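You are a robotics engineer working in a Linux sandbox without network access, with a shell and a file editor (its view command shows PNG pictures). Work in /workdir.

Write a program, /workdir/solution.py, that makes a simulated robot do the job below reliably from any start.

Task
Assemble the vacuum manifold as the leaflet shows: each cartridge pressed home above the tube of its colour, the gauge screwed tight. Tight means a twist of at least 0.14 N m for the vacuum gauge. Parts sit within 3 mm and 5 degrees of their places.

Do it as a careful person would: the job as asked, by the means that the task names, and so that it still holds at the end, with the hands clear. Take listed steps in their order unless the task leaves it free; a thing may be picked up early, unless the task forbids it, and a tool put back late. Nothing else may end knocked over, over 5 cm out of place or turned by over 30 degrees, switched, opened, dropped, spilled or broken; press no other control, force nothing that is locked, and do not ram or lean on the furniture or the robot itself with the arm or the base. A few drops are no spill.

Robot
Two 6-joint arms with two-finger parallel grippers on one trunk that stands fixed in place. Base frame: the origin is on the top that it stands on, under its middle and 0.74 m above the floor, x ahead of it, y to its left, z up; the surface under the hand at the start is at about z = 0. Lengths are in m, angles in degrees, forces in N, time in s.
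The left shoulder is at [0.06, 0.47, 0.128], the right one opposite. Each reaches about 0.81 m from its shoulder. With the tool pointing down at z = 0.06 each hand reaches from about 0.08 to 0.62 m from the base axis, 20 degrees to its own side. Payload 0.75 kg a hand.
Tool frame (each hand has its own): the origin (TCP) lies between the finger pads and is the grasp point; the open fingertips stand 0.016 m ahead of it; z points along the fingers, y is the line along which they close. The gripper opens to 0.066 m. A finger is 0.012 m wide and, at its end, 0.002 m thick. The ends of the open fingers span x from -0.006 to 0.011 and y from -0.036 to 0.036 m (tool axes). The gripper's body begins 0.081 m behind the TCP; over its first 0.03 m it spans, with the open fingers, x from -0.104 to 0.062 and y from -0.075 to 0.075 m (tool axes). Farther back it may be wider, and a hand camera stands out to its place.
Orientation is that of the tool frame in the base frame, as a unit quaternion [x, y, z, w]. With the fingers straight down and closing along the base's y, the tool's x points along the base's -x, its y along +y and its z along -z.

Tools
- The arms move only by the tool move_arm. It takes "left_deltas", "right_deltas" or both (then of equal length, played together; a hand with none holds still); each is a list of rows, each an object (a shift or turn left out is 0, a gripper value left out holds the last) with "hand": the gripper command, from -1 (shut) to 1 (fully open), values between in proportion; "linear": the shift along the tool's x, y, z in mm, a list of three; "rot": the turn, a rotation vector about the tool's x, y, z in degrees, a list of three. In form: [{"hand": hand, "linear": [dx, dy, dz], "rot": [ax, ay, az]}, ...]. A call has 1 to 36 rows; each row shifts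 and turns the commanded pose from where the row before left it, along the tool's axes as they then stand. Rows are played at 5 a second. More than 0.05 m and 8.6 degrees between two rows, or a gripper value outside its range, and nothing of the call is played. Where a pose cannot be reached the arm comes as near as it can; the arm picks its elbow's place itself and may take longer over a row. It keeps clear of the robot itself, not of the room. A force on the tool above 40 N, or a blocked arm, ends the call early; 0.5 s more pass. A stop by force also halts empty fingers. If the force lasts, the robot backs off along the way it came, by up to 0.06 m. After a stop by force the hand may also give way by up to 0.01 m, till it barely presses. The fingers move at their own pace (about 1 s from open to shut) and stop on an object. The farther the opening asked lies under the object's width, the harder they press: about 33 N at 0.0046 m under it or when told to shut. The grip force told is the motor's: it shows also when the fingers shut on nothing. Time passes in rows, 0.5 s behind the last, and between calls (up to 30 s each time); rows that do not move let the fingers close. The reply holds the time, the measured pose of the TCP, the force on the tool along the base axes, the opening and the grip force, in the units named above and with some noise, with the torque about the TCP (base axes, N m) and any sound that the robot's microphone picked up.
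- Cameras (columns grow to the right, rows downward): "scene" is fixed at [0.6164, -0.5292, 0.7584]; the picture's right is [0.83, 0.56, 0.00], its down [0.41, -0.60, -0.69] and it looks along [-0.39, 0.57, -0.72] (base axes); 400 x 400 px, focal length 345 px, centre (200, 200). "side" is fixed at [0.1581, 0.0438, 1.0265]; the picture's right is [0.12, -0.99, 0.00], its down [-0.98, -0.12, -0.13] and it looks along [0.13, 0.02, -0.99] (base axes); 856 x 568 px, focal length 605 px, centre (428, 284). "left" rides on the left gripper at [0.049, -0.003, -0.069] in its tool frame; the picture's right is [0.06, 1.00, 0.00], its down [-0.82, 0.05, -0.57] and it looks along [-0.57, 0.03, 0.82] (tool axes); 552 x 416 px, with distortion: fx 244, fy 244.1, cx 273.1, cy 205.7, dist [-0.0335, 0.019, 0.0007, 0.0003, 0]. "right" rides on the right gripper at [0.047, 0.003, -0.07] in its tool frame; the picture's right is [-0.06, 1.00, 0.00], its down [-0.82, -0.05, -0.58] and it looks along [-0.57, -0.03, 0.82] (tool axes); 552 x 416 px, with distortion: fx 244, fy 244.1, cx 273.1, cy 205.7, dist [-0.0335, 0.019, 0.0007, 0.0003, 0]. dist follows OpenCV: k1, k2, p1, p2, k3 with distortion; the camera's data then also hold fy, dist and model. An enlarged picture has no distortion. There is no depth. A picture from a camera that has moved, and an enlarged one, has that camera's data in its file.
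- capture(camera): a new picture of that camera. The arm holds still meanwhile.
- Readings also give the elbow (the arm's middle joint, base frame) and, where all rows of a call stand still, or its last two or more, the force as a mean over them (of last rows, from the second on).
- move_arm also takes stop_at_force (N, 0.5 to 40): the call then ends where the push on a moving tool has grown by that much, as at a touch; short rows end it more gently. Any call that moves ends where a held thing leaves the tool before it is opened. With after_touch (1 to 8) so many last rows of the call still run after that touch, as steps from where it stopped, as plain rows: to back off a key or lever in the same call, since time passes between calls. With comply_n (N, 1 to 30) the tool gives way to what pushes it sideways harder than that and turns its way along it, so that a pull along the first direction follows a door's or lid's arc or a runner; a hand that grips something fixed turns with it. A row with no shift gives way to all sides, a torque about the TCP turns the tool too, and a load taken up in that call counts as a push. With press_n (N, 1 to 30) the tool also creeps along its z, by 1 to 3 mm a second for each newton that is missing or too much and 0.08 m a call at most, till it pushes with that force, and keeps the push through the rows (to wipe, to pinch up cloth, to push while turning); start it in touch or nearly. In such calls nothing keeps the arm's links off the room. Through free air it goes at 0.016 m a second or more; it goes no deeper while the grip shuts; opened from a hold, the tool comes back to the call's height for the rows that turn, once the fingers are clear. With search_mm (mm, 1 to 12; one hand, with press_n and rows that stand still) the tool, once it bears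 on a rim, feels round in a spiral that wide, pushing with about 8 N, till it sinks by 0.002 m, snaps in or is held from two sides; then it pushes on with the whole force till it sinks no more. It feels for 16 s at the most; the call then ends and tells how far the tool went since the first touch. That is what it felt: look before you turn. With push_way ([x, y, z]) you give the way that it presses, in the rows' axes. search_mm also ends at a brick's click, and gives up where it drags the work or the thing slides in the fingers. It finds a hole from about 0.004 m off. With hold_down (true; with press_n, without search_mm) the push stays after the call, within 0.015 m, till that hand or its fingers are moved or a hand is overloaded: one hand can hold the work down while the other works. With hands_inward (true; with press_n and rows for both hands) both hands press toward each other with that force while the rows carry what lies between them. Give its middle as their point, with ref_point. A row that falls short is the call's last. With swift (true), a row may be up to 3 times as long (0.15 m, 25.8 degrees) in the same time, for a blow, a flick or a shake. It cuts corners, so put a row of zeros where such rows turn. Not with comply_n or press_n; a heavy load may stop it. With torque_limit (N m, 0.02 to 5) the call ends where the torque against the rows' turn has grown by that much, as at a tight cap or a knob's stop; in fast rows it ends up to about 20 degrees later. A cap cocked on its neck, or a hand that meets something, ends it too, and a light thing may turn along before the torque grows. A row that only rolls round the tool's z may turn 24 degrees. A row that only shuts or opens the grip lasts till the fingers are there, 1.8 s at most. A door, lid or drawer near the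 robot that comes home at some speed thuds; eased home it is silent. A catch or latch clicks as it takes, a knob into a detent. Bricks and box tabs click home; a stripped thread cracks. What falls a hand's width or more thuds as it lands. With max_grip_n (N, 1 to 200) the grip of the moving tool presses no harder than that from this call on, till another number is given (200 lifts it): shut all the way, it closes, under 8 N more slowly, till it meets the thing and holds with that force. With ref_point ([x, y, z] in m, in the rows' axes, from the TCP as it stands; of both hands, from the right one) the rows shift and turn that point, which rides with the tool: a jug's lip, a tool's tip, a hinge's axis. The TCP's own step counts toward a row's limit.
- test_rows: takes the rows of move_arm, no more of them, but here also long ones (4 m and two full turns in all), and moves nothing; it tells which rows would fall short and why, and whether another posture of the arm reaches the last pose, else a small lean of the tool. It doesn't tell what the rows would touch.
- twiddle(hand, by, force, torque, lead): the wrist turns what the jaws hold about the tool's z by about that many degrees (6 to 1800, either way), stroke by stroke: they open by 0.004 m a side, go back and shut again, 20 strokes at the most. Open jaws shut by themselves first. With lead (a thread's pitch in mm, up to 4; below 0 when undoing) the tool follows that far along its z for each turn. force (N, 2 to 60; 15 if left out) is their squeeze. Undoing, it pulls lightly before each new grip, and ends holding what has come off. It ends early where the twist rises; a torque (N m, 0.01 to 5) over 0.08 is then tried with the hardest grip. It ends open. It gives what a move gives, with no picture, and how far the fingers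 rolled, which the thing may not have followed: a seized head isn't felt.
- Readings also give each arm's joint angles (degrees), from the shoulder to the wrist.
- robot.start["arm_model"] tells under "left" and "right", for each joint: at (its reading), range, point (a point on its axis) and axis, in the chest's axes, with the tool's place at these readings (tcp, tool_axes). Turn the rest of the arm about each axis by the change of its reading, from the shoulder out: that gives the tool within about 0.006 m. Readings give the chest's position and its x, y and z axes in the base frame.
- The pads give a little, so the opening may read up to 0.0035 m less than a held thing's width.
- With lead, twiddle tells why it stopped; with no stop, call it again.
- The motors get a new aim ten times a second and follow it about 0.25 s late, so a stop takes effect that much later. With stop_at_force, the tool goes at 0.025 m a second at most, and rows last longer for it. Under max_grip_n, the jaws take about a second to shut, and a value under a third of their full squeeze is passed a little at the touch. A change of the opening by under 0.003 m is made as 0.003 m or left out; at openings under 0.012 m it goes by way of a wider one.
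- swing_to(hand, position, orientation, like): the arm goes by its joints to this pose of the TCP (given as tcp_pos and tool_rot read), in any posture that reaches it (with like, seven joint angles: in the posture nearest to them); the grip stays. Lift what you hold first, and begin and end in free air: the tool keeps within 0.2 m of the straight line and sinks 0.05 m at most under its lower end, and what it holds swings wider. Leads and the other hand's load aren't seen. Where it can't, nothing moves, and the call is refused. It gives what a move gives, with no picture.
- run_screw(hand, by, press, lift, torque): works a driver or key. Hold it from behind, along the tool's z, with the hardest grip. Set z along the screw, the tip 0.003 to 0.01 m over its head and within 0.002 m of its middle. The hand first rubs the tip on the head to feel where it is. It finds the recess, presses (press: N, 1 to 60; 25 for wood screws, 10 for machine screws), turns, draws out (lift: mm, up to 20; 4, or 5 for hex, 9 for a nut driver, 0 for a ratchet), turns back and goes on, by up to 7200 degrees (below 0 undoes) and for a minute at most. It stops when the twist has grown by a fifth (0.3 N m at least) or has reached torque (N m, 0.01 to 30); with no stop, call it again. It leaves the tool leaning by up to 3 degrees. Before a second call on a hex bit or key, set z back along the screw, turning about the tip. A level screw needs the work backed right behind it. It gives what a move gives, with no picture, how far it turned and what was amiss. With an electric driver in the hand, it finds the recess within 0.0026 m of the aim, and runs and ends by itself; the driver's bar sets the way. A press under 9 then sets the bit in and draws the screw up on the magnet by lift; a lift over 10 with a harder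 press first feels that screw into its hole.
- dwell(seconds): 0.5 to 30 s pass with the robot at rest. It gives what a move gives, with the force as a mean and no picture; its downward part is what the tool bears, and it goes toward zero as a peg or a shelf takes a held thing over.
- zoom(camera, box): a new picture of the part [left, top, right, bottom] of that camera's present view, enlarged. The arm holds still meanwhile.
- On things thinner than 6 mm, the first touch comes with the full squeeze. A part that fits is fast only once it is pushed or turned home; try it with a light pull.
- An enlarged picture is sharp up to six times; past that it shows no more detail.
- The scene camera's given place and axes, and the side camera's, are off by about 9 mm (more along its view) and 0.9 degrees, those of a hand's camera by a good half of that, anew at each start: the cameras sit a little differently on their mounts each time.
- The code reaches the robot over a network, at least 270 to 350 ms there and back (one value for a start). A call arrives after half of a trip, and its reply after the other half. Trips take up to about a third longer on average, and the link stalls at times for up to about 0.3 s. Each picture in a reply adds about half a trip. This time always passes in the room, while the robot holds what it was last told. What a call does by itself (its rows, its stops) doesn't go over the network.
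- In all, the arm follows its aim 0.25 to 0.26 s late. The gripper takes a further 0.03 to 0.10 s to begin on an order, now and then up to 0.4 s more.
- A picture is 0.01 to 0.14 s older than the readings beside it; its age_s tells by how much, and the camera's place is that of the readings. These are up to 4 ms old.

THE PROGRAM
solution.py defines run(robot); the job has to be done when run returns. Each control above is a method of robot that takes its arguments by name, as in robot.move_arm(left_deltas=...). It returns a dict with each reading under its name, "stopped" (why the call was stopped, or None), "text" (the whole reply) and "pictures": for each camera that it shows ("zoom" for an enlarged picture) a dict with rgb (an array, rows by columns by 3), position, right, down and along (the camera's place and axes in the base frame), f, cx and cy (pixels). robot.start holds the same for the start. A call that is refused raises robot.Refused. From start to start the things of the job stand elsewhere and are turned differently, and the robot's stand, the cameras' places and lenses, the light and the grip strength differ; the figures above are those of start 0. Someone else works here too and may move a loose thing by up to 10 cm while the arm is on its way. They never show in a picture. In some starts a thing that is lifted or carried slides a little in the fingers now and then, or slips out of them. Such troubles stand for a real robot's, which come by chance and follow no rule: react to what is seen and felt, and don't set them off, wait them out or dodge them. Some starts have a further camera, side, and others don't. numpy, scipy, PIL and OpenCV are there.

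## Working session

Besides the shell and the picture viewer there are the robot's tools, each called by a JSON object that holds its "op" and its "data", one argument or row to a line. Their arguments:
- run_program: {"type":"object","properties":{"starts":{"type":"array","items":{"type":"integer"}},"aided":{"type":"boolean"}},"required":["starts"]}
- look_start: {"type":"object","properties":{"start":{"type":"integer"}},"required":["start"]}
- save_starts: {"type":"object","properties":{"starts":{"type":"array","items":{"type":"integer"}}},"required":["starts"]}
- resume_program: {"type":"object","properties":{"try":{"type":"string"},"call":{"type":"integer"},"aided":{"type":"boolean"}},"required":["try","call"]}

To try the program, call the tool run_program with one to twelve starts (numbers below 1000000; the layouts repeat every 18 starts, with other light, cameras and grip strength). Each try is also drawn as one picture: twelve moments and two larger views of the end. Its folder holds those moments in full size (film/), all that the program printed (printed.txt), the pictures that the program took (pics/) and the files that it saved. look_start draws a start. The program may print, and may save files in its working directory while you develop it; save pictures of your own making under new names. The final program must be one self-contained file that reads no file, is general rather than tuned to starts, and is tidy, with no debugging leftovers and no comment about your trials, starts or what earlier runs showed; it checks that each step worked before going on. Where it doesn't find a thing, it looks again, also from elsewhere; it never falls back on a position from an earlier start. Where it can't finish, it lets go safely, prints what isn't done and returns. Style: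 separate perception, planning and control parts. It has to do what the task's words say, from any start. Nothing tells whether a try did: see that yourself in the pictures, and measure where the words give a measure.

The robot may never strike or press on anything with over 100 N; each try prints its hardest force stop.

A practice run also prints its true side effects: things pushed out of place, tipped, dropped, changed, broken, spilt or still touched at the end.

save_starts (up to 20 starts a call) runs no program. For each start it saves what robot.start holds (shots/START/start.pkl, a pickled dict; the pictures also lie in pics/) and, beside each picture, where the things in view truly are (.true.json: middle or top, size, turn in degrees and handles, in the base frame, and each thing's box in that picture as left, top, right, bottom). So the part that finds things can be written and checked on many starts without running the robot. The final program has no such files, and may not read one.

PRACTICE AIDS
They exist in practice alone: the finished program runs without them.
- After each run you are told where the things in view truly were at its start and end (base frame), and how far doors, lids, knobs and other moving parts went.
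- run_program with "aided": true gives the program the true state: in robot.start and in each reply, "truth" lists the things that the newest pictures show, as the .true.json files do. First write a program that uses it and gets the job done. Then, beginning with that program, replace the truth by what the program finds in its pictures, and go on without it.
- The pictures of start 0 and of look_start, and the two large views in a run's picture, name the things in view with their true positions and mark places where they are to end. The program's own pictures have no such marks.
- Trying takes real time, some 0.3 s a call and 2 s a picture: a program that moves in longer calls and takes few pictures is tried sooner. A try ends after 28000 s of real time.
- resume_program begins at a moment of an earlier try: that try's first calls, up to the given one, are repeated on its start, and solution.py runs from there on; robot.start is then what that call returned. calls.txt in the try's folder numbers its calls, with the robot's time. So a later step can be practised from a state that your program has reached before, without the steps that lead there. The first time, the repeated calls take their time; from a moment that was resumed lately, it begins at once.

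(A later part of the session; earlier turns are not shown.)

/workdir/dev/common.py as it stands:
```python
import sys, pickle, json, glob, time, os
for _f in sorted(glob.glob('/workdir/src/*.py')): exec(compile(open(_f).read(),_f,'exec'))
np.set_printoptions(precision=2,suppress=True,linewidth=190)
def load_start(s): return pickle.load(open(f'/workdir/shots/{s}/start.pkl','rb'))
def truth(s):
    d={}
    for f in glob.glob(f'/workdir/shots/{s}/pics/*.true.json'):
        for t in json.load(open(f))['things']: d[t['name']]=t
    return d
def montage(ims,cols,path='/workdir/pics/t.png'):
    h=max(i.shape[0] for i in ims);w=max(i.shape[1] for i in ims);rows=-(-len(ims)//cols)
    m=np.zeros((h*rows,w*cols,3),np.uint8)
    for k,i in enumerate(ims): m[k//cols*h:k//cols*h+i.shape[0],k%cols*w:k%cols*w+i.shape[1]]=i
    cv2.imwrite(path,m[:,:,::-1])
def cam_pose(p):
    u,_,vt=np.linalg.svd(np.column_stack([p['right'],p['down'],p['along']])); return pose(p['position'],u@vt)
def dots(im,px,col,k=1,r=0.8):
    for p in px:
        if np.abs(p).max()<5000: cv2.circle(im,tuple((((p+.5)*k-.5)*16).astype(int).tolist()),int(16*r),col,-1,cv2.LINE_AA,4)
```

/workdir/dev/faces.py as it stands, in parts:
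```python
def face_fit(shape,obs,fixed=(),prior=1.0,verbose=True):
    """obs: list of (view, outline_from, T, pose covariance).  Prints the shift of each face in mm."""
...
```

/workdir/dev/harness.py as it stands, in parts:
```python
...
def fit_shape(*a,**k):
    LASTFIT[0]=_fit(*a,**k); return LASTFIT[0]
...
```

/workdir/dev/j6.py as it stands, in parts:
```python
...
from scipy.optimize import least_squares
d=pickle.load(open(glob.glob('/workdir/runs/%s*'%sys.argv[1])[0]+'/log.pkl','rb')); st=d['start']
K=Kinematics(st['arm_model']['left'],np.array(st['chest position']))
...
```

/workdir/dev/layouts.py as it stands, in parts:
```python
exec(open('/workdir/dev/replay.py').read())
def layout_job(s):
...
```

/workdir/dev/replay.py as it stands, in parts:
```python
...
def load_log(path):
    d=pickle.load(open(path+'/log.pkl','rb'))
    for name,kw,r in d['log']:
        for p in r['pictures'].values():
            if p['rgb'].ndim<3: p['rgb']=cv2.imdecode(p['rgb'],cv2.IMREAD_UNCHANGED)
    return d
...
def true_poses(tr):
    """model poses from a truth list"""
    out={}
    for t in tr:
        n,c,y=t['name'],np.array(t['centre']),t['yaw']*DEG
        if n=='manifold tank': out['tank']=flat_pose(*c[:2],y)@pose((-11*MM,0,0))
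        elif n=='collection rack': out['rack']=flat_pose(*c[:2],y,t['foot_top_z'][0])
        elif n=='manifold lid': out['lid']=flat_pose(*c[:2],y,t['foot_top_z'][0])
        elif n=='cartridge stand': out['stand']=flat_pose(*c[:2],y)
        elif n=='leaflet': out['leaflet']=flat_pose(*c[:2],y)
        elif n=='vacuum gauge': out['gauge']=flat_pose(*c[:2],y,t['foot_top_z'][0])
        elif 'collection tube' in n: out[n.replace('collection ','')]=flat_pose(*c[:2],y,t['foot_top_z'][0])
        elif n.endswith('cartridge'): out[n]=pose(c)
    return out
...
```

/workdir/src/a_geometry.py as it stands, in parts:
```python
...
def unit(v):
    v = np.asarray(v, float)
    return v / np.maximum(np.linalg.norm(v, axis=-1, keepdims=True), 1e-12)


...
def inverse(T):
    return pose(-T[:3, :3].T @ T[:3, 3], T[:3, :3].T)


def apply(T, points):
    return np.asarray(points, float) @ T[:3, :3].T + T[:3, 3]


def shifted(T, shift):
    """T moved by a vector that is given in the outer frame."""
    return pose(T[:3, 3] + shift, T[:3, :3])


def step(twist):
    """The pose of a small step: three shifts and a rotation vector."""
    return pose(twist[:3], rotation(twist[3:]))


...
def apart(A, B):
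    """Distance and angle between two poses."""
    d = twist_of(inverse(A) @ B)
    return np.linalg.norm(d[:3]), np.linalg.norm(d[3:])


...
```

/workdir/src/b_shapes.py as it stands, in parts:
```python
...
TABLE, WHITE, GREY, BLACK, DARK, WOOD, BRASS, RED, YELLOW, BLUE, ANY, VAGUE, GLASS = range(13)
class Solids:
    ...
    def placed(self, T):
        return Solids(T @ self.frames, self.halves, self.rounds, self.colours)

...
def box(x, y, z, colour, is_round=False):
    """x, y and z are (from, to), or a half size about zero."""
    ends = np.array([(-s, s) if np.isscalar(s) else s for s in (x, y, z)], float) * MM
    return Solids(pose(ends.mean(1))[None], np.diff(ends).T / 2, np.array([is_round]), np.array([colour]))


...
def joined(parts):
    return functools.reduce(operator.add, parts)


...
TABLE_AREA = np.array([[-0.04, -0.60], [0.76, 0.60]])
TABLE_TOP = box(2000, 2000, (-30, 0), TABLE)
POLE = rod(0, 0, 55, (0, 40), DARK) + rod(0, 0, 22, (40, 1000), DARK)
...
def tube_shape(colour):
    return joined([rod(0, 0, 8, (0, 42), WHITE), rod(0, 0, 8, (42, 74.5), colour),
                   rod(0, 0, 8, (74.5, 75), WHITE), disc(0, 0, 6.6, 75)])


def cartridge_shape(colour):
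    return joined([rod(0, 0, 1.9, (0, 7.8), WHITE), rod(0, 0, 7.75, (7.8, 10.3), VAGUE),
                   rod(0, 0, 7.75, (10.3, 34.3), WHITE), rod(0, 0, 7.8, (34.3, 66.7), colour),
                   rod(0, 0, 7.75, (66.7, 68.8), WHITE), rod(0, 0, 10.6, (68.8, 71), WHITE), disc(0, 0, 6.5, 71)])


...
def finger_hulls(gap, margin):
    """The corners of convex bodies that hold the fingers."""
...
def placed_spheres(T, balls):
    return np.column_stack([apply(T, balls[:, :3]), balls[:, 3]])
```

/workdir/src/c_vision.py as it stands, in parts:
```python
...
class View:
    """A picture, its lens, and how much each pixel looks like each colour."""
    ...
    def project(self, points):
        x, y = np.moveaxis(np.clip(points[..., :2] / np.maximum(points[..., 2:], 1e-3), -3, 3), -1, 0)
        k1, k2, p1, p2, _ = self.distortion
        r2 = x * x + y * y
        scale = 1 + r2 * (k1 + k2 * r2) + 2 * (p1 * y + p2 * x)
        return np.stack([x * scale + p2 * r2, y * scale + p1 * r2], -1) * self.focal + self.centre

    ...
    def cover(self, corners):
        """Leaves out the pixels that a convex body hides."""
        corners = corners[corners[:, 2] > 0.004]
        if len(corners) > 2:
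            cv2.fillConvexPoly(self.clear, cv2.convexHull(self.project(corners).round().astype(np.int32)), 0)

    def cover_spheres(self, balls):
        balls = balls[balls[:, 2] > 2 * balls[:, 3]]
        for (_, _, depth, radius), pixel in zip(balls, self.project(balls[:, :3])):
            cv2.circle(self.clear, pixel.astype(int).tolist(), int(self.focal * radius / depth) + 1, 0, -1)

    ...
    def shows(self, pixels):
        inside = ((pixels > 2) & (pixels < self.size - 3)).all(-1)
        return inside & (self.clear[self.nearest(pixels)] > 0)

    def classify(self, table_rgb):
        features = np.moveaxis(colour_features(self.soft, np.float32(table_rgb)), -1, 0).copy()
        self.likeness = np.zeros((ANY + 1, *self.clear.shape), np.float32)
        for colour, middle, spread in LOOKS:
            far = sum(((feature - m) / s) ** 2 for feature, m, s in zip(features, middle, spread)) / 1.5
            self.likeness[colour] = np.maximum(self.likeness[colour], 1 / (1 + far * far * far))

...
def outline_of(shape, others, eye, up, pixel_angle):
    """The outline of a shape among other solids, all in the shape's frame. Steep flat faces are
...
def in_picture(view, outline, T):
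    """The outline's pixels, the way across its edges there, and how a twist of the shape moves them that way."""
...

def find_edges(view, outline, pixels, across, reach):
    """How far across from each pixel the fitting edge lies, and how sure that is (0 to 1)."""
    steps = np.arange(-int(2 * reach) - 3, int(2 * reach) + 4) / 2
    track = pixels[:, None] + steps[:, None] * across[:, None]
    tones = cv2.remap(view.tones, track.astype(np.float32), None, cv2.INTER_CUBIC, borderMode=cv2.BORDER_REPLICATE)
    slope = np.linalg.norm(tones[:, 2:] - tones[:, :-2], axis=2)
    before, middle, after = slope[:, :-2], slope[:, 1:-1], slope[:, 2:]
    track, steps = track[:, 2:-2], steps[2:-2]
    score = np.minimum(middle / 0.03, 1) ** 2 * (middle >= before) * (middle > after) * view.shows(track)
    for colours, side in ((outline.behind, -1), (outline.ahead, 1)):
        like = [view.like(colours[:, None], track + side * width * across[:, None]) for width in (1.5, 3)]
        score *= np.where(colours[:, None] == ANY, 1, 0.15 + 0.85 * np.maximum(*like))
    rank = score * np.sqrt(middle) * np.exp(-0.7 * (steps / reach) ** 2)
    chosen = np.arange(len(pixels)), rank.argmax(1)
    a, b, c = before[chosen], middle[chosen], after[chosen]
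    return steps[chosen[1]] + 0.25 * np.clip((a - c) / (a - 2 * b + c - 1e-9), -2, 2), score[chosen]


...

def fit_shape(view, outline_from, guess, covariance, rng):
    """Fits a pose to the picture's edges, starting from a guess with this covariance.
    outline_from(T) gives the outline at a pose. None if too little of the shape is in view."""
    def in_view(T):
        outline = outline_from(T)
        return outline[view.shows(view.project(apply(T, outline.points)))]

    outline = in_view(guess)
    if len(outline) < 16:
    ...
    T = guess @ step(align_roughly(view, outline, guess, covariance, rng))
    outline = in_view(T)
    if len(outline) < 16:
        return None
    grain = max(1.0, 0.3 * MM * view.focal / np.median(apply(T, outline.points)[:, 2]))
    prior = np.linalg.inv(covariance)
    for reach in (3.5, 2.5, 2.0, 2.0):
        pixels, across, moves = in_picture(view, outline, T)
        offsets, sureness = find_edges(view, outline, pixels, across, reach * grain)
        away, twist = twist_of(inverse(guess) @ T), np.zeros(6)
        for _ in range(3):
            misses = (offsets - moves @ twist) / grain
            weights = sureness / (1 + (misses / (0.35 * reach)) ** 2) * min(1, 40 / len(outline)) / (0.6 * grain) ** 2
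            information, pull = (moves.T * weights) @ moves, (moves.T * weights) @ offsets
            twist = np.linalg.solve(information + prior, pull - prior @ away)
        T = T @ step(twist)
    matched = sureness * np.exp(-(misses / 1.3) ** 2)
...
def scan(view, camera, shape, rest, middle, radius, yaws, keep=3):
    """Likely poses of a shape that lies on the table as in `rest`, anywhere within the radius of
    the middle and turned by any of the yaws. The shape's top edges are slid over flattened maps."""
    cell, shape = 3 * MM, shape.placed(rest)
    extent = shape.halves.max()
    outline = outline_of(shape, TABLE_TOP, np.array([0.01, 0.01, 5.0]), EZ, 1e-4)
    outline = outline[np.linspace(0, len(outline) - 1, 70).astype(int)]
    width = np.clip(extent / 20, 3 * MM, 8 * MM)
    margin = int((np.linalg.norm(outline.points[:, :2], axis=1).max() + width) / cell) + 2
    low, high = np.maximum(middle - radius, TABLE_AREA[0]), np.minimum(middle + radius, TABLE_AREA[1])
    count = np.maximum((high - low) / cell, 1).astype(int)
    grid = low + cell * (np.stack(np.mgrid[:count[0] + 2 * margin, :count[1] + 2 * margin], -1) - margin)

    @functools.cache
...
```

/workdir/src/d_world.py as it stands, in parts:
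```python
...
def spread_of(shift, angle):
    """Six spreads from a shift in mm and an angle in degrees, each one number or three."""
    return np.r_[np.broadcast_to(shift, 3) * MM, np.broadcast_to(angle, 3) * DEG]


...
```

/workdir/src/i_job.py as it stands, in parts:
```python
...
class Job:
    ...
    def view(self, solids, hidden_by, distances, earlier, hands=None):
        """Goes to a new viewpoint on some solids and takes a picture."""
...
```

View /workdir/pics/t.png

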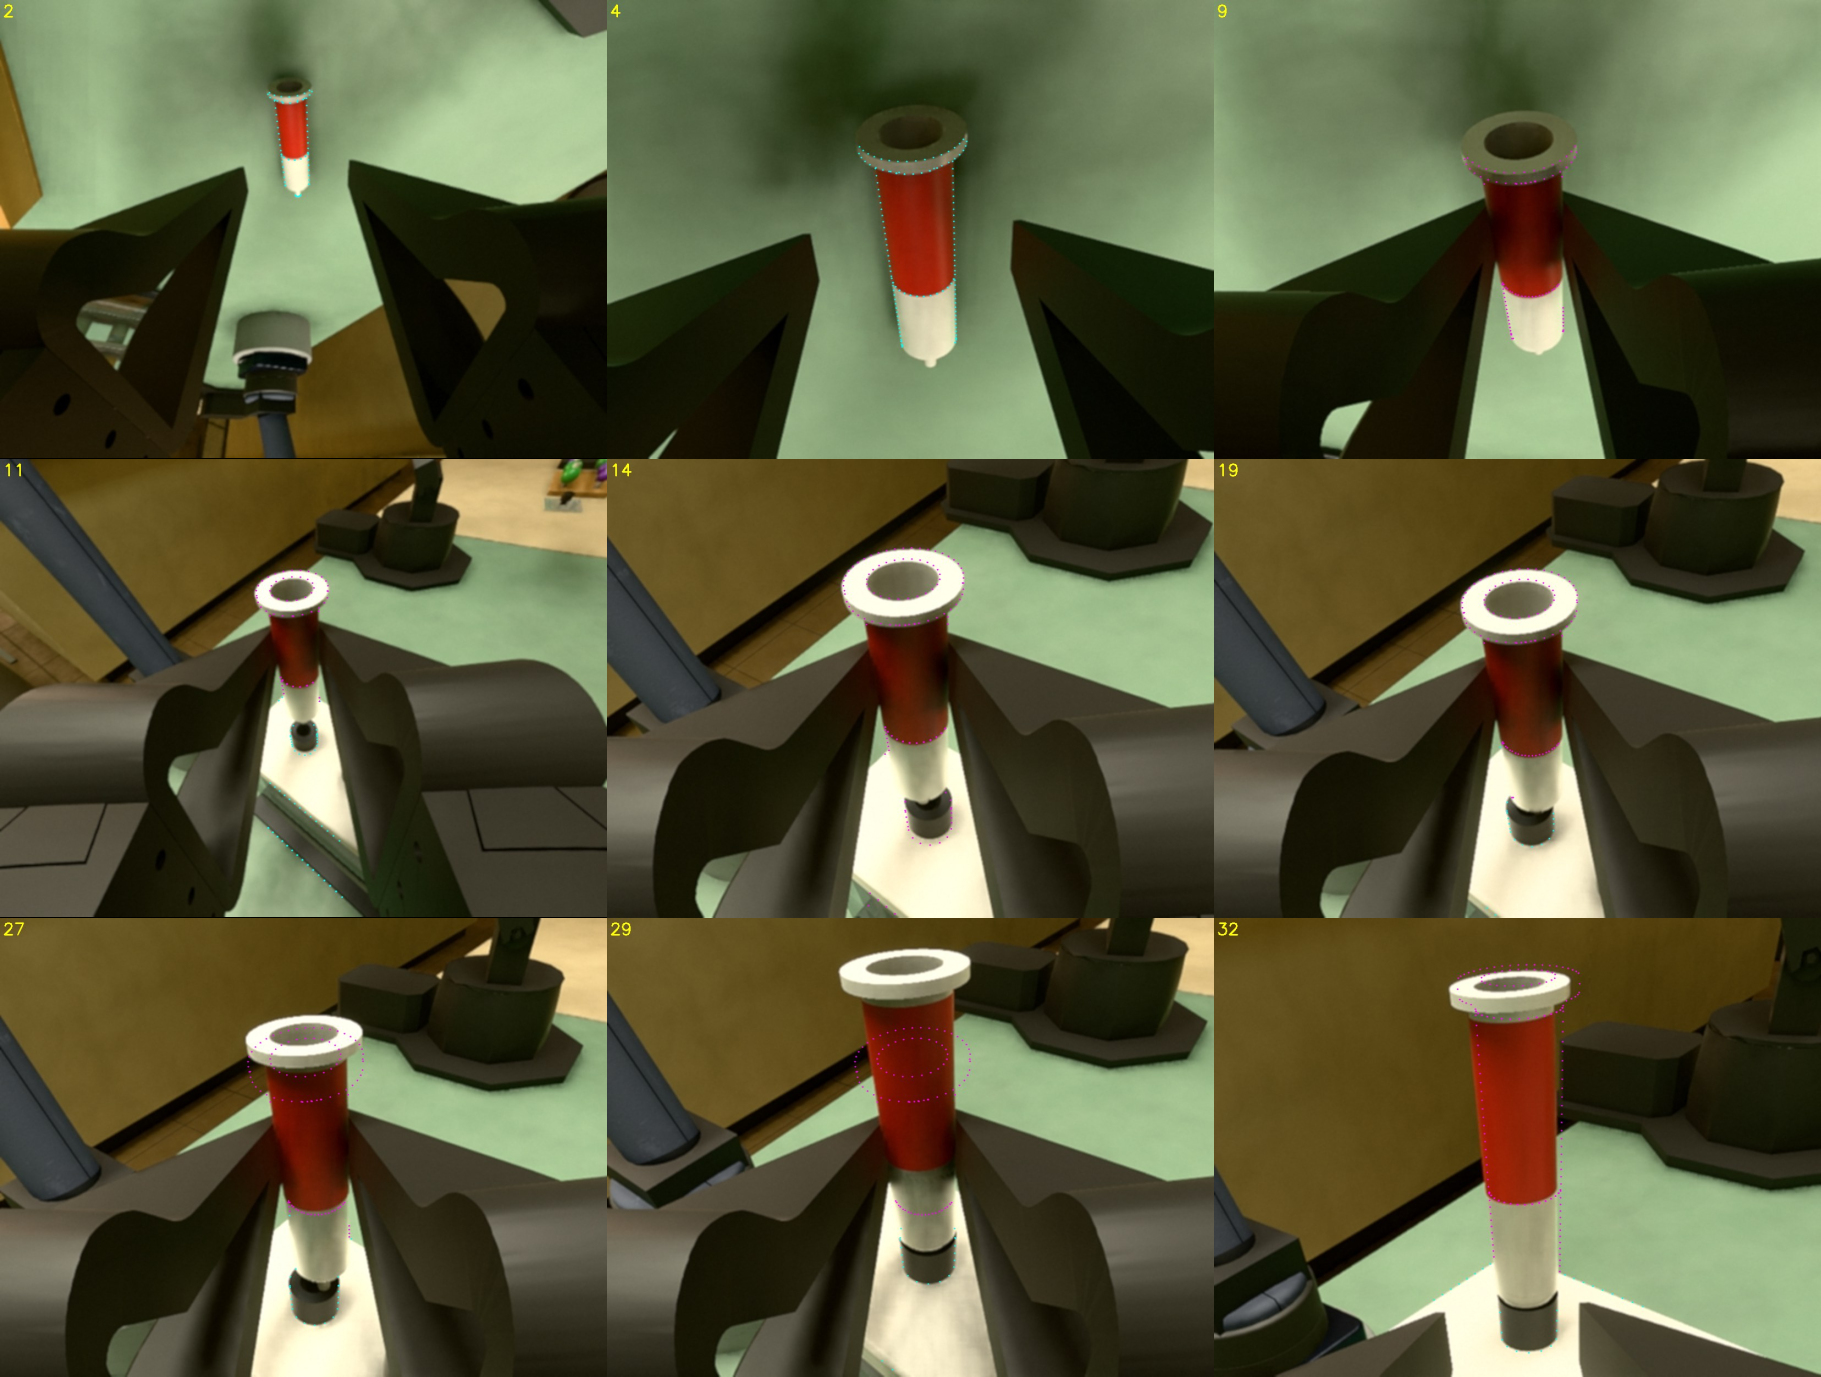

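```bash
cd /workdir && cat > dev/shots.py <<'EOF'
exec(open('/workdir/dev/replay.py').read())
class Still:
    def __init__(s,T): s.T=T
def logged(run,calls=None):
    """yields (n, view, camera pose, {name: pose}, seen names, hand name, gap, mount)"""
    d=load_log(glob.glob('/workdir/runs/%s*'%run)[0])
    for e in d['notes']:
        if e[0]=='shot' and (calls is None or e[1] in calls):
            _,n,hand,cam,poses,seen,rgb,gap,mount=e[:9]
            v=View(list(d['log'][n-1][2]['pictures'].values())[0]); v.classify(rgb)
            for hull in finger_hulls(gap,1.2*MM): v.cover(apply(inverse(mount),hull))
            if len(e)>9: v.cover_spheres(placed_spheres(inverse(cam),e[9]))
            v.table_rgb=rgb
            yield n,v,cam,poses,seen,hand,gap,mount
def shapes():
    s={'tank':TANK,'rack':RACK,'lid':LID,'stand':STAND,'gauge':GAUGE,'leaflet':LEAFLET}
    for c,n in COLOUR_NAMES.items(): s[n+' tube']=tube_shape(c); s[n+' cartridge']=cartridge_shape(c)
    return s
def outliner(v,poses,name,S=None):
    S=S or shapes(); at=poses[name]
    others=joined([TABLE_TOP,POLE]+[S[k].placed(T) for k,T in poses.items() if k!=name]).placed(inverse(at))
    return lambda T: outline_of(S[name],others,inverse(T)[:3,3],at[2,:3],1/v.focal)
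def show(v,of,T,k=1.5,label='',crop=True):
    o=of(T); o=o[v.shows(v.project(apply(T,o.points)))]
    im=cv2.resize(v.rgb,None,fx=k,fy=k,interpolation=cv2.INTER_CUBIC)
    if len(o):
        px,ac,mv=in_picture(v,o,T); grain=max(1.0,0.3*MM*v.focal/np.median(apply(T,o.points)[:,2]))
        off,sure=find_edges(v,o,px,ac,2*grain)[:2]; m=sure*np.exp(-(off/grain/1.3)**2)
        for p,s in zip(px,m): dots(im,p[None],(0,255,255) if s>.5 else (255,255,0) if s>.1 else (255,0,255),k,1.2)
        if crop:
            lo=np.maximum(px.min(0)*k-40,0).astype(int); hi=(px.max(0)*k+40).astype(int); im=im[lo[1]:hi[1],lo[0]:hi[0]].copy()
    cv2.putText(im,label,(3,16),0,.5,(255,255,0),1)
    return im
EOF
cat > dev/v1.py <<'EOF'
exec(open('/workdir/dev/shots.py').read())
ims=[];rng=np.random.default_rng(0)
for run,name,calls in (('015','red tube',(52,57,62,69)),('015','blue tube',(109,)),('019','red cartridge',(9,14,19,27,32))):
    for n,v,cam,poses,*_ in logged(run,calls):
        of=outliner(v,poses,name); g=inverse(cam)@poses[name]
        f=fit_shape(v,of,g,np.diag(spread_of(1.5,3)**2),rng)
        ims.append(show(v,of,f.T,1.5,'%d q%.2f'%(n,f.quality))); print(n,v.size,v.focal,f.quality)
montage(ims,5)
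EOF
python3 dev/v1.py
```

```text
52 [552 417] 436.1 0.724548829586687
57 [552 417] 362.8 0.3114200328636859
62 [552 417] 502.4 0.42744237412636543
69 [552 417] 561.7 0.5130571888308454
109 [552 417] 508.2 0.4515457336298846
9 [552 417] 388.8 0.4451807871489931
14 [552 417] 405.5 0.3791801213537796
19 [552 417] 388.8 0.41256262042099856
27 [552 417] 388.8 0.19834103275402443
32 [552 417] 568.8 0.46874844120883474
```

View /workdir/pics/t.png

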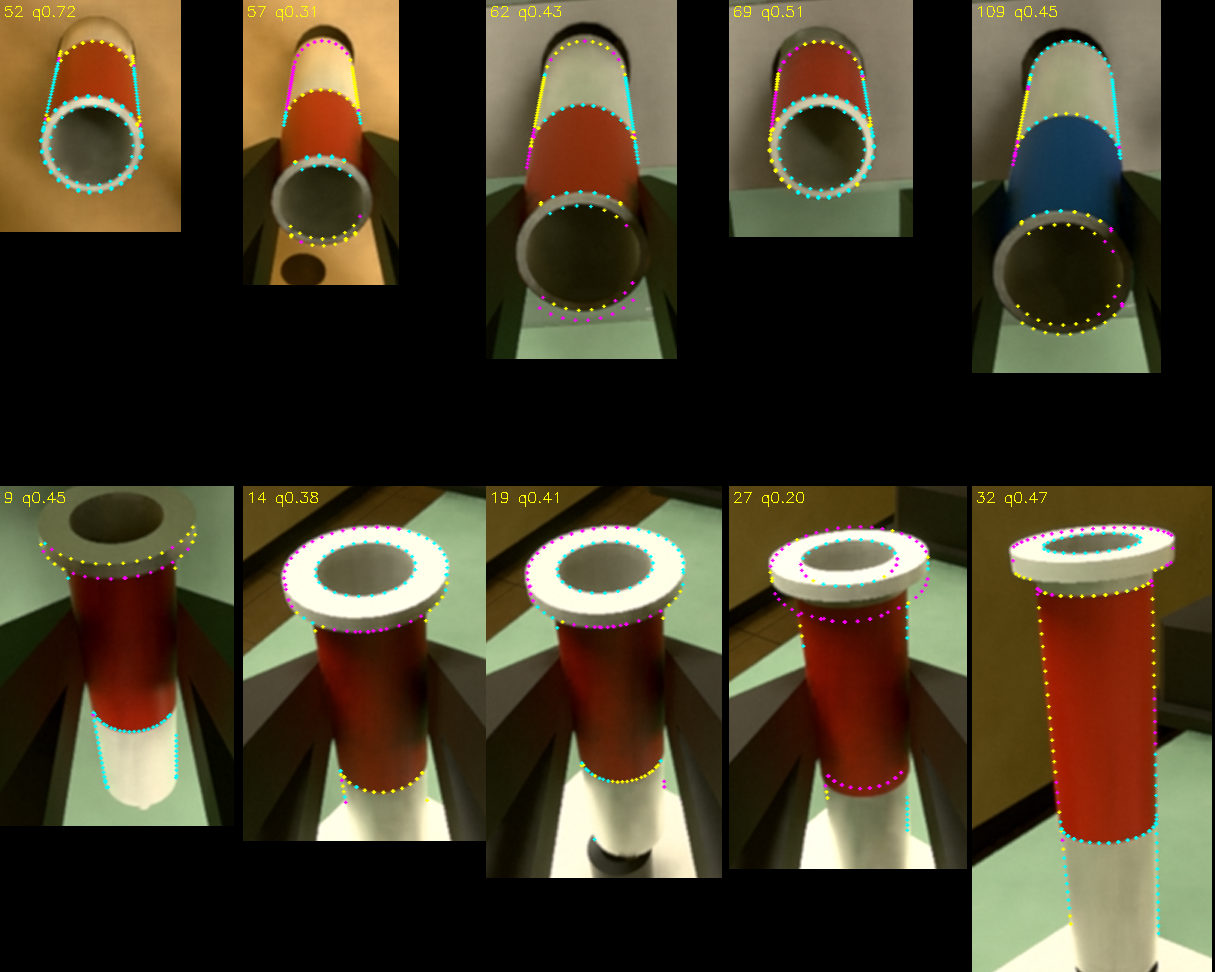

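```bash
cd /workdir && python3 - <<'EOF'
import re
p='src/b_shapes.py'; s=open(p).read()
s=s.replace("TABLE_TOP = box(2000, 2000, (-30, 0), TABLE)","TABLE_TOP = box(*TABLE_AREA.T / MM, (-30, 0), TABLE)")
open(p,'w').write(s)
p='src/c_vision.py'; s=open(p).read()
s=s.replace('''def find_edges(view, outline, pixels, across, reach):
    """How far across from each pixel the fitting edge lies, and how sure that is (0 to 1)."""''','''def find_edges(view, outline, pixels, across, reach, leniency=0.15):
    """How far across from each pixel the fitting edge lies, and how sure that is (0 to 1).
    The leniency is what an edge still counts for with a wrong colour beside it."""''')
s=s.replace('''    score = np.minimum(middle / 0.03, 1) ** 2 * (middle >= before) * (middle > after) * view.shows(track)
    for colours, side in ((outline.behind, -1), (outline.ahead, 1)):
        like = [view.like(colours[:, None], track + side * width * across[:, None]) for width in (1.5, 3)]
        score *= np.where(colours[:, None] == ANY, 1, 0.15 + 0.85 * np.maximum(*like))
    rank = score * np.sqrt(middle) * np.exp(-0.7 * (steps / reach) ** 2)
''','''    score = np.minimum(middle / 0.03, 1) ** 2 * (middle >= before) * (middle > after) * view.shows(track)
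    rank = score * np.sqrt(middle) * np.exp(-0.7 * (steps / reach) ** 2)
    for colours, side in ((outline.behind, -1), (outline.ahead, 1)):
        like = [view.like(colours[:, None], track + side * width * across[:, None]) for width in (1.5, 3)]
        wrong = np.where(colours[:, None] == ANY, 0, 1 - np.maximum(*like))
        score, rank = score * (1 - (1 - leniency) * wrong), rank * (1 - 0.85 * wrong)
''')
s=s.replace("def fit_shape(view, outline_from, guess, covariance, rng):","def fit_shape(view, outline_from, guess, covariance, rng, leniency=0.15):")
s=s.replace("find_edges(view, outline, pixels, across, reach * grain)","find_edges(view, outline, pixels, across, reach * grain, leniency)")
s=s.replace("outline_of(shape, TABLE_TOP, np.array","outline_of(shape, box(500, 500, (-30, 0), TABLE), np.array")
open(p,'w').write(s)
EOF
cat > dev/v2.py <<'EOF'
exec(open('/workdir/dev/shots.py').read())
import collections
rng=np.random.default_rng(0); res=collections.defaultdict(list)
for run in sys.argv[1:]:
    for n,v,cam,poses,seen,hand,gap,mount in logged(run):
        for name in poses:
            if name=='leaflet': continue
            g=inverse(cam)@poses[name]
            if np.linalg.norm(g[:3,3])>0.3: continue
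            of=outliner(v,poses,name); cov=np.diag(spread_of(1.5,1.5)**2)
            row=[]
            for L in (.15,.6,.8):
                f=fit_shape(v,of,g,cov,rng,L)
                if not f or f.count<40: break
                d=unit(rng.normal(size=3)*[1,1,0])*rng.uniform(.012,.04)
                w=fit_shape(v,of,inverse(cam)@shifted(poses[name],d),cov,rng,L)
                bad=w is not None and w.count>=25 and apart(w.T,f.T)[0]>.006
                row+=[f.quality,w.quality if bad else 0]
            if len(row)==6: res[name.split()[-1]].append(row)
for k,r in res.items():
    r=np.array(r); print(k,len(r))
    for i,L in enumerate((.15,.6,.8)): print('   L',L,'right',np.percentile(r[:,2*i],[0,5,15,50]),'wrong',np.percentile(r[:,2*i+1],[50,85,95,100]))
EOF
time python3 dev/v2.py 015 019
```

```text
rack 15
   L 0.15 right [0.5  0.52 0.57 0.64] wrong [0.21 0.31 0.32 0.33]
   L 0.6 right [0.56 0.57 0.6  0.69] wrong [0.21 0.29 0.31 0.36]
   L 0.8 right [0.57 0.58 0.65 0.71] wrong [0.17 0.33 0.47 0.55]
tank 10
   L 0.15 right [0.51 0.54 0.59 0.64] wrong [0.28 0.46 0.49 0.52]
   L 0.6 right [0.6  0.66 0.72 0.76] wrong [0.17 0.38 0.48 0.52]
   L 0.8 right [0.64 0.7  0.77 0.81] wrong [0.31 0.44 0.58 0.67]
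stand 12
   L 0.15 right [0.58 0.62 0.67 0.82] wrong [0.12 0.24 0.28 0.33]
   L 0.6 right [0.76 0.79 0.84 0.89] wrong [0.26 0.34 0.39 0.4 ]
   L 0.8 right [0.82 0.83 0.86 0.91] wrong [0.13 0.34 0.36 0.36]
gauge 10
   L 0.15 right [0.38 0.42 0.49 0.53] wrong [0.03 0.04 0.05 0.06]
   L 0.6 right [0.63 0.63 0.64 0.69] wrong [0.06 0.07 0.1  0.11]
   L 0.8 right [0.69 0.69 0.7  0.73] wrong [0.09 0.12 0.14 0.15]
tube 31
   L 0.15 right [0.23 0.28 0.32 0.51] wrong [0.02 0.07 0.15 0.43]
   L 0.6 right [0.46 0.5  0.54 0.69] wrong [0.08 0.14 0.2  0.48]
   L 0.8 right [0.6  0.62 0.64 0.78] wrong [0.11 0.23 0.62 0.74]
lid 9
   L 0.15 right [0.55 0.58 0.61 0.66] wrong [0.04 0.19 0.22 0.23]
   L 0.6 right [0.69 0.71 0.74 0.76] wrong [0.1  0.39 0.47 0.51]
   L 0.8 right [0.78 0.78 0.79 0.81] wrong [0.13 0.17 0.28 0.36]
cartridge 13
   L 0.15 right [0.04 0.2  0.37 0.5 ] wrong [0.03 0.06 0.08 0.08]
   L 0.6 right [0.16 0.35 0.58 0.67] wrong [0.13 0.29 0.46 0.52]
   L 0.8 right [0.22 0.4  0.65 0.77] wrong [0.14 0.34 0.55 0.72]
real	0m32.057s
user	0m31.735s
sys	0m0.221s
```

```bash
cd /workdir && cat > dev/v3.py <<'EOF'
exec(open('/workdir/dev/shots.py').read())
ims=[]
for n,v,cam,poses,*_ in logged('016',(2,4,6)):
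    im=cv2.resize(v.rgb,None,fx=1.6,fy=1.6,interpolation=cv2.INTER_CUBIC); ims.append(im)
montage(ims[:1]+ims[2:],2)
EOF
python3 dev/v3.py
```

```text
(no output)
```

View /workdir/pics/t.png

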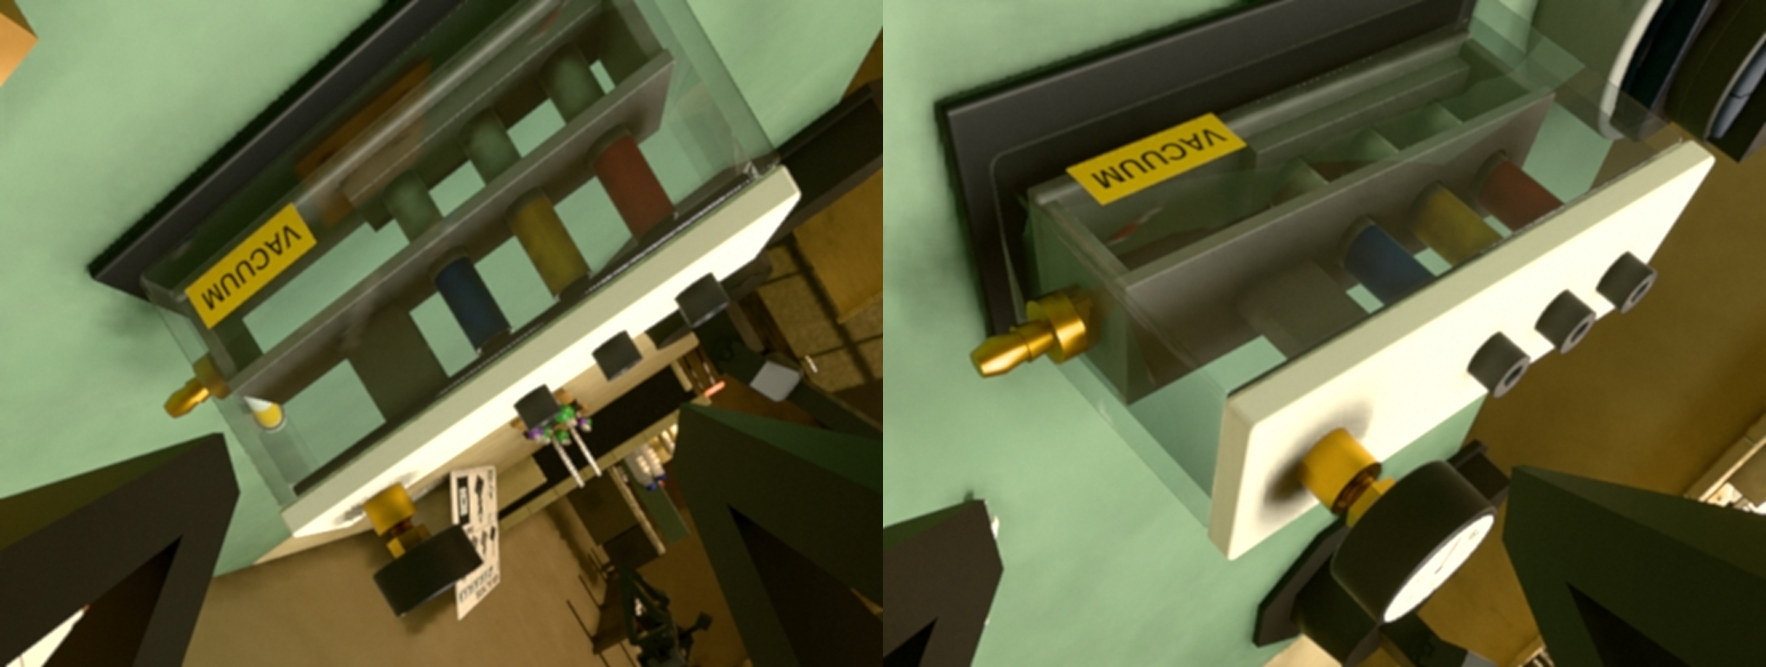

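```bash
cd /workdir && cat > dev/v4.py <<'EOF'
exec(open('/workdir/dev/shots.py').read())
rng=np.random.default_rng(0)
T2=box(108,42,(0,8),BLACK)+TANK[1:]
LID2=joined([box(100,29,(7,18),WHITE),box(94,23,(0,7),ANY)])+LID[2:]
G=GAUGE.placed(at(70,0,126))
full=T2+LID2.placed(at(0,0,100))+G
part=T2+RACK.placed(at(0,0,14.5))
for shape,srcs,fixed in ((full,[('016',(2,4,6)),('015',(153,156,163)),('019',(11,))],[('z',132.0),('z',0.0)]),):
    obs=[];ims=[]
    for run,calls in srcs:
        for n,v,cam,poses,*_ in logged(run,calls):
            S=shapes(); S['tank']=shape; P={'tank':poses['lid']@at(0,0,-100),'stand':poses['stand']}
            of=outliner(v,P,'tank',S); g=inverse(cam)@P['tank']
            f=fit_shape(v,of,g,np.diag(spread_of(2,1)**2),rng,.6)
            if f: obs.append((v,of,f.T,np.diag(spread_of(3,1)**2))); ims.append(show(v,of,f.T,1.3,'%d q%.2f'%(n,f.quality),False))
    face_fit(shape,obs,fixed,prior=2)
montage(ims[:6],3)
EOF
python3 dev/v4.py
```

```text
Traceback (most recent call last):
  File "/workdir/dev/v4.py", line 16, in <module>
    face_fit(shape,obs,fixed,prior=2)
    ^^^^^^^^
NameError: name 'face_fit' is not defined
```

View /workdir/pics/t.png

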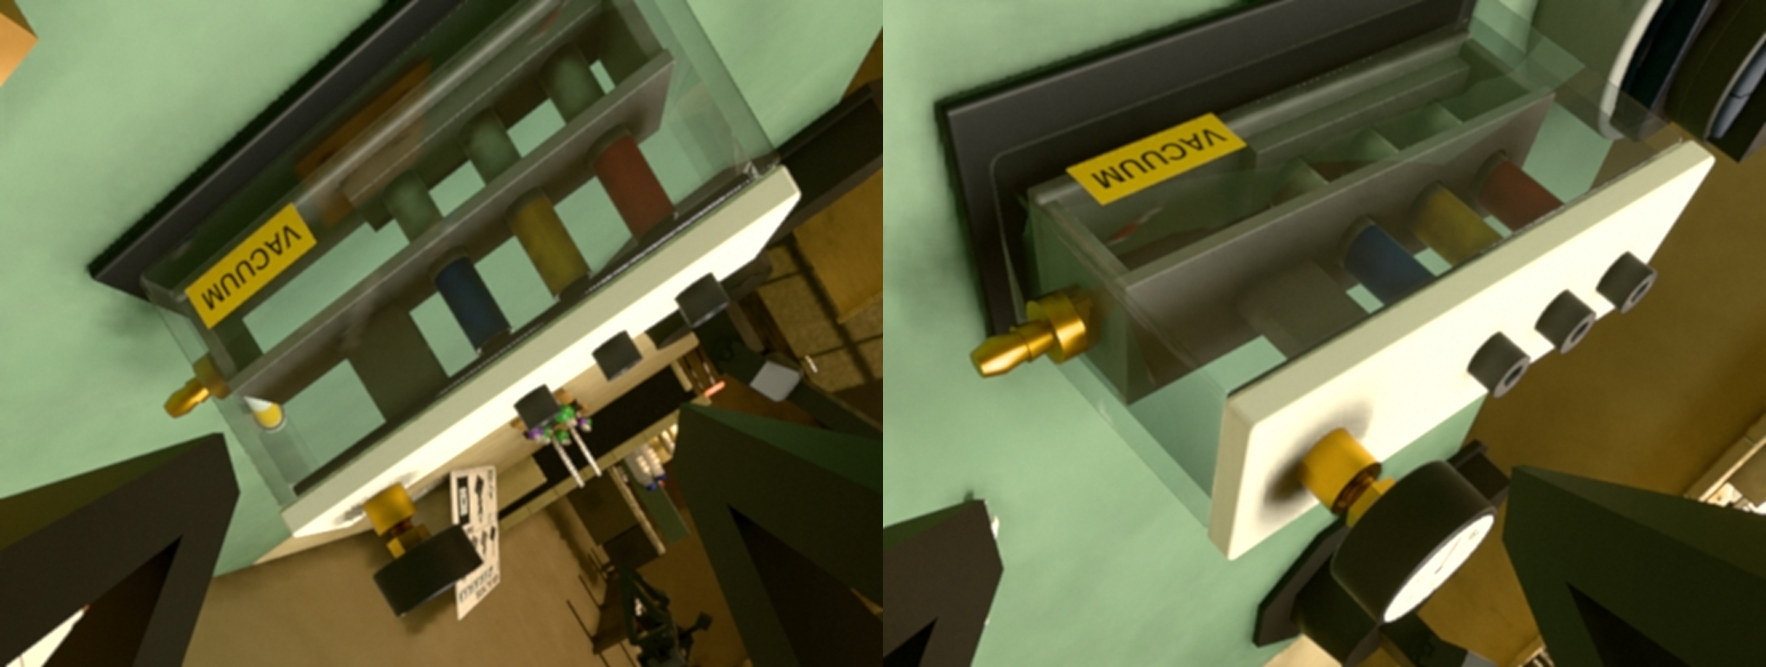

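```bash
cd /workdir && echo "exec(open('/workdir/dev/faces.py').read())" >> dev/shots.py && sed -i 's/montage(ims\[:6\],3)/montage([ims[0],ims[2]],2)/' dev/v4.py && python3 dev/v4.py
```

```text
  x=-100.0               -0.33 +-0.46  n=29 sure=0.78
  x=-108.0               -0.36 +-1.19  n=19 sure=0.20
  x=100.0                -0.14 +-0.13  n=74 sure=0.86
  x=108.0                -1.25 +-0.39  n=40 sure=0.71
  y=-29.0                -0.72 +-0.09  n=249 sure=0.95
  y=-42.0                -0.94 +-0.27  n=81 sure=0.88
  y=29.0                 -0.56 +-0.13  n=135 sure=0.89
  y=42.0                 -0.29 +-1.10  n=118 sure=0.18
  z=0.0                  +0.00 +-0.03  n=18 sure=0.78
  z=100.0(lying)         +0.13 +-0.62  n=13 sure=0.30
  z=107.0                +2.44 +-0.79  n=57 sure=0.89
  z=108.0(lying)         +0.12 +-0.53  n=24 sure=0.42
  z=118.0                -0.62 +-0.14  n=512 sure=0.89
  z=129.5(lying)         +0.16 +-0.36  n=34 sure=0.55
  z=130.5                -0.68 +-0.23  n=80 sure=0.58
  z=132.0                +0.00 +-0.03  n=30 sure=0.71
  z=145.0                -0.24 +-0.15  n=79 sure=0.62
  z=164.0                -0.21 +-0.17  n=275 sure=0.66
  z=8.0                  -2.31 +-0.61  n=232 sure=0.47
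  solid 10 r=6.10        +1.50 +-0.35  n=13 sure=0.84
  solid 11 r=7.20        -0.11 +-0.09  n=62 sure=0.83
  solid 12 r=7.20        -0.08 +-0.10  n=59 sure=0.73
  solid 13 r=7.20        +0.10 +-0.08  n=91 sure=0.57
  solid 14 r=21.00       -0.19 +-0.06  n=258 sure=0.68
  solid 15 r=19.30       -0.09 +-0.07  n=152 sure=0.65
  solid 16 r=5.00        -0.41 +-0.18  n=12 sure=0.48
  solid 5 r=9.20         +0.08 +-0.48  n=38 sure=0.30
  solid 6 r=4.20         -0.27 +-0.28  n=70 sure=0.40
  solid 9 r=9.30         -0.21 +-0.12  n=63 sure=0.73
  rms px 0.4211986409129342
```

View /workdir/pics/t.png

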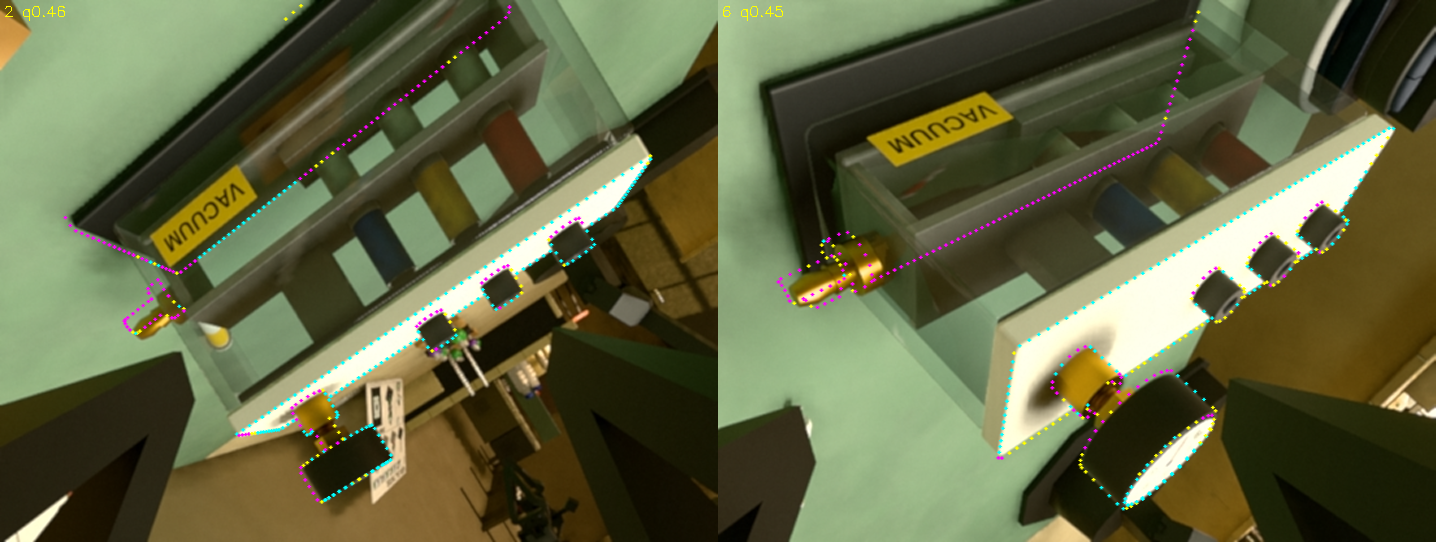

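```bash
cd /workdir && python3 -c "
import json,glob
for t in json.load(open(glob.glob('shots/4/pics/*scene.true.json')[0]))['things']: print(t['name'],t.get('size'),t.get('foot_top_z'))
" ; cat > dev/v5.py <<'EOF'
exec(open('/workdir/dev/shots.py').read())
V={n:v for n,v,*_ in logged('016',(2,4,6))}
def crop(v,x,y,w=50,k=8):
    im=cv2.resize(v.rgb[y:y+w,x:x+w],None,fx=k,fy=k,interpolation=cv2.INTER_CUBIC); im=(255*(im/255.)**.6).astype(np.uint8)
    for i in range(0,w,10):
        for j in range(0,w,10): cv2.circle(im,(i*k+k//2,j*k+k//2),1,(255,0,255),-1)
    cv2.putText(im,'%d,%d'%(x,y),(10,20),0,.6,(0,255,255),2); return im
v=V[6]; w=V[2]
montage([crop(v,25,50),crop(v,50,195),crop(v,85,175),crop(v,200,230),crop(v,195,315),crop(v,485,75),crop(w,50,145),crop(w,465,85)],4)
EOF
python3 dev/v5.py
```

```text
manifold tank [0.238, 0.084, 0.106] [0.0, 0.106]
collection rack [0.185, 0.043, 0.083] [0.0, 0.083]
manifold lid [0.2, 0.058, 0.032] [0.0, 0.032]
red collection tube [0.016, 0.016, 0.075] [0.004, 0.079]
yellow collection tube [0.016, 0.016, 0.075] [0.004, 0.079]
blue collection tube [0.016, 0.016, 0.075] [0.004, 0.079]
vacuum gauge [0.042, 0.042, 0.038] [0.021, 0.059]
red cartridge [0.021, 0.021, 0.071] [-0.003, 0.021]
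yellow cartridge [0.021, 0.021, 0.071] [-0.006, 0.024]
blue cartridge [0.021, 0.021, 0.071] [-0.003, 0.021]
cartridge stand [0.22, 0.11, 0.032] [0.0, 0.032]
leaflet [0.42, 0.193, 0.265] [0.0, 0.265]
```

View /workdir/pics/t.png

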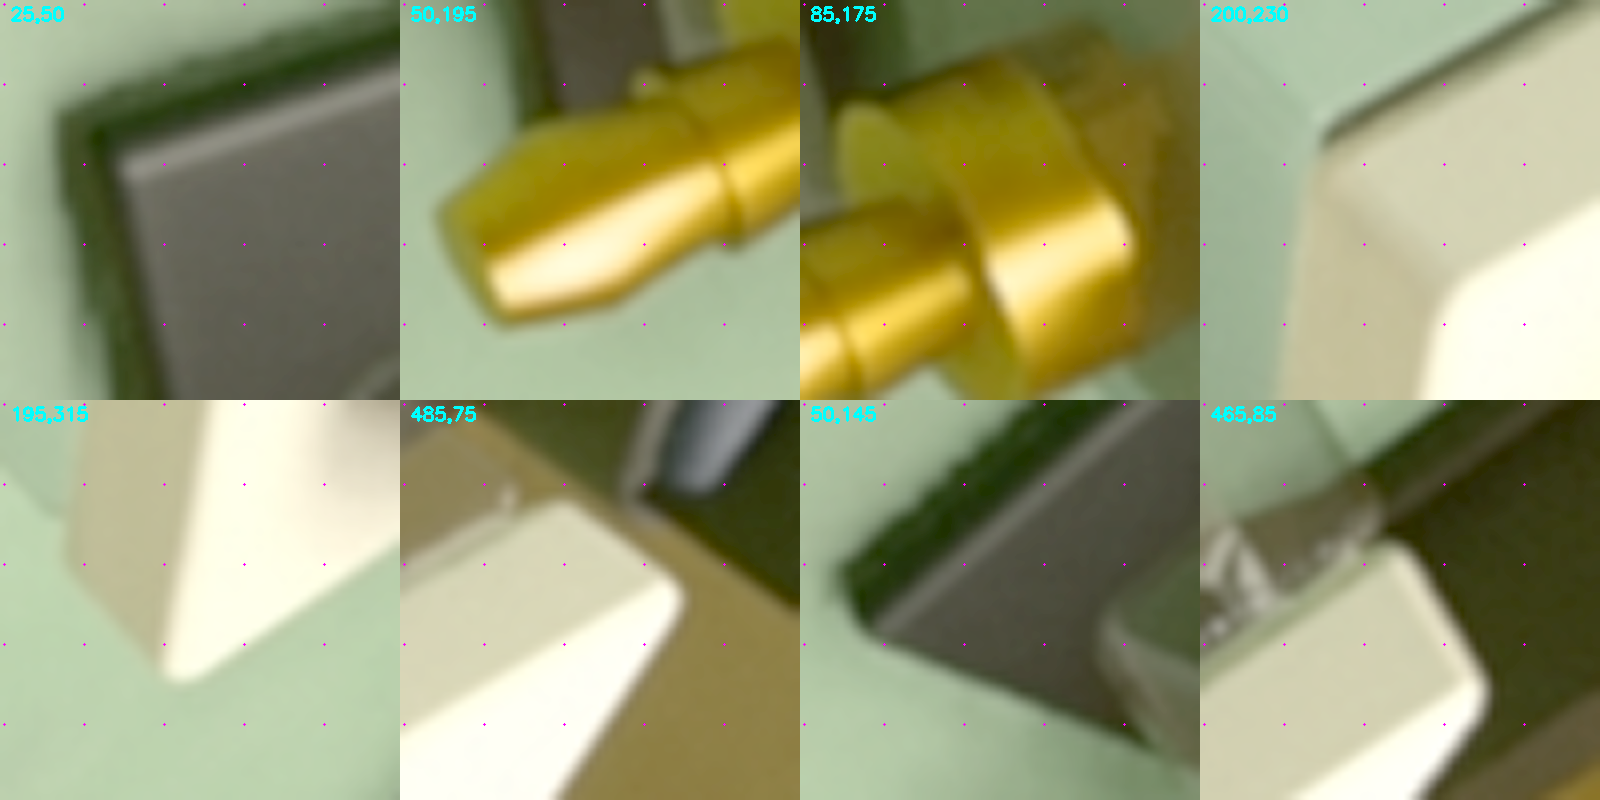

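```bash
cd /workdir && cat > dev/v6.py <<'EOF'
exec(open('/workdir/dev/shots.py').read())
from scipy.optimize import least_squares
n,v,cam,poses,*_=next(logged('016',(6,)))
g=inverse(cam)@poses['lid']@at(0,0,-100); s=np.sign(inverse(g)[1,3]); print('side',s)
def res(p):
    h,hn,zs=p[6:]
    P=[(108,42*s,h),(108,42*s,0),(130,0,hn),(100,29*s,118),(100,29*s,zs),(100,-29*s,118),(100,-29*s,zs),(-100,29*s,118),(-100,29*s,zs)]
    U=[(39.3,68.5),(31.4,63.3),(58.3,227.6),(230.7,265.5),(214.3,249.5),(215.1,350.8),(202.3,335.1),(520.8,98.3),(505.1,86.6)]
    return (v.project(apply(g@step(p[:6]),np.array(P)*MM))-U).ravel()
r=least_squares(res,[0]*6+[8,38,107],x_scale=[1e-3]*3+[1e-2]*3+[1]*3); print(r.x[6:],r.fun,r.x[:3]/MM,r.x[3:6]/DEG)
EOF
python3 dev/v6.py
```

```text
side -1.0
[  5.17  39.94 107.83] [-1.    1.   -0.11 -0.87  0.56 -0.5   0.05  0.87 -0.83 -0.59  1.08 -0.92  0.59  0.31 -0.2  -0.06  0.27  0.74] [-2.6   0.75 -0.42] [-0.48  0.24 -0.05]
```

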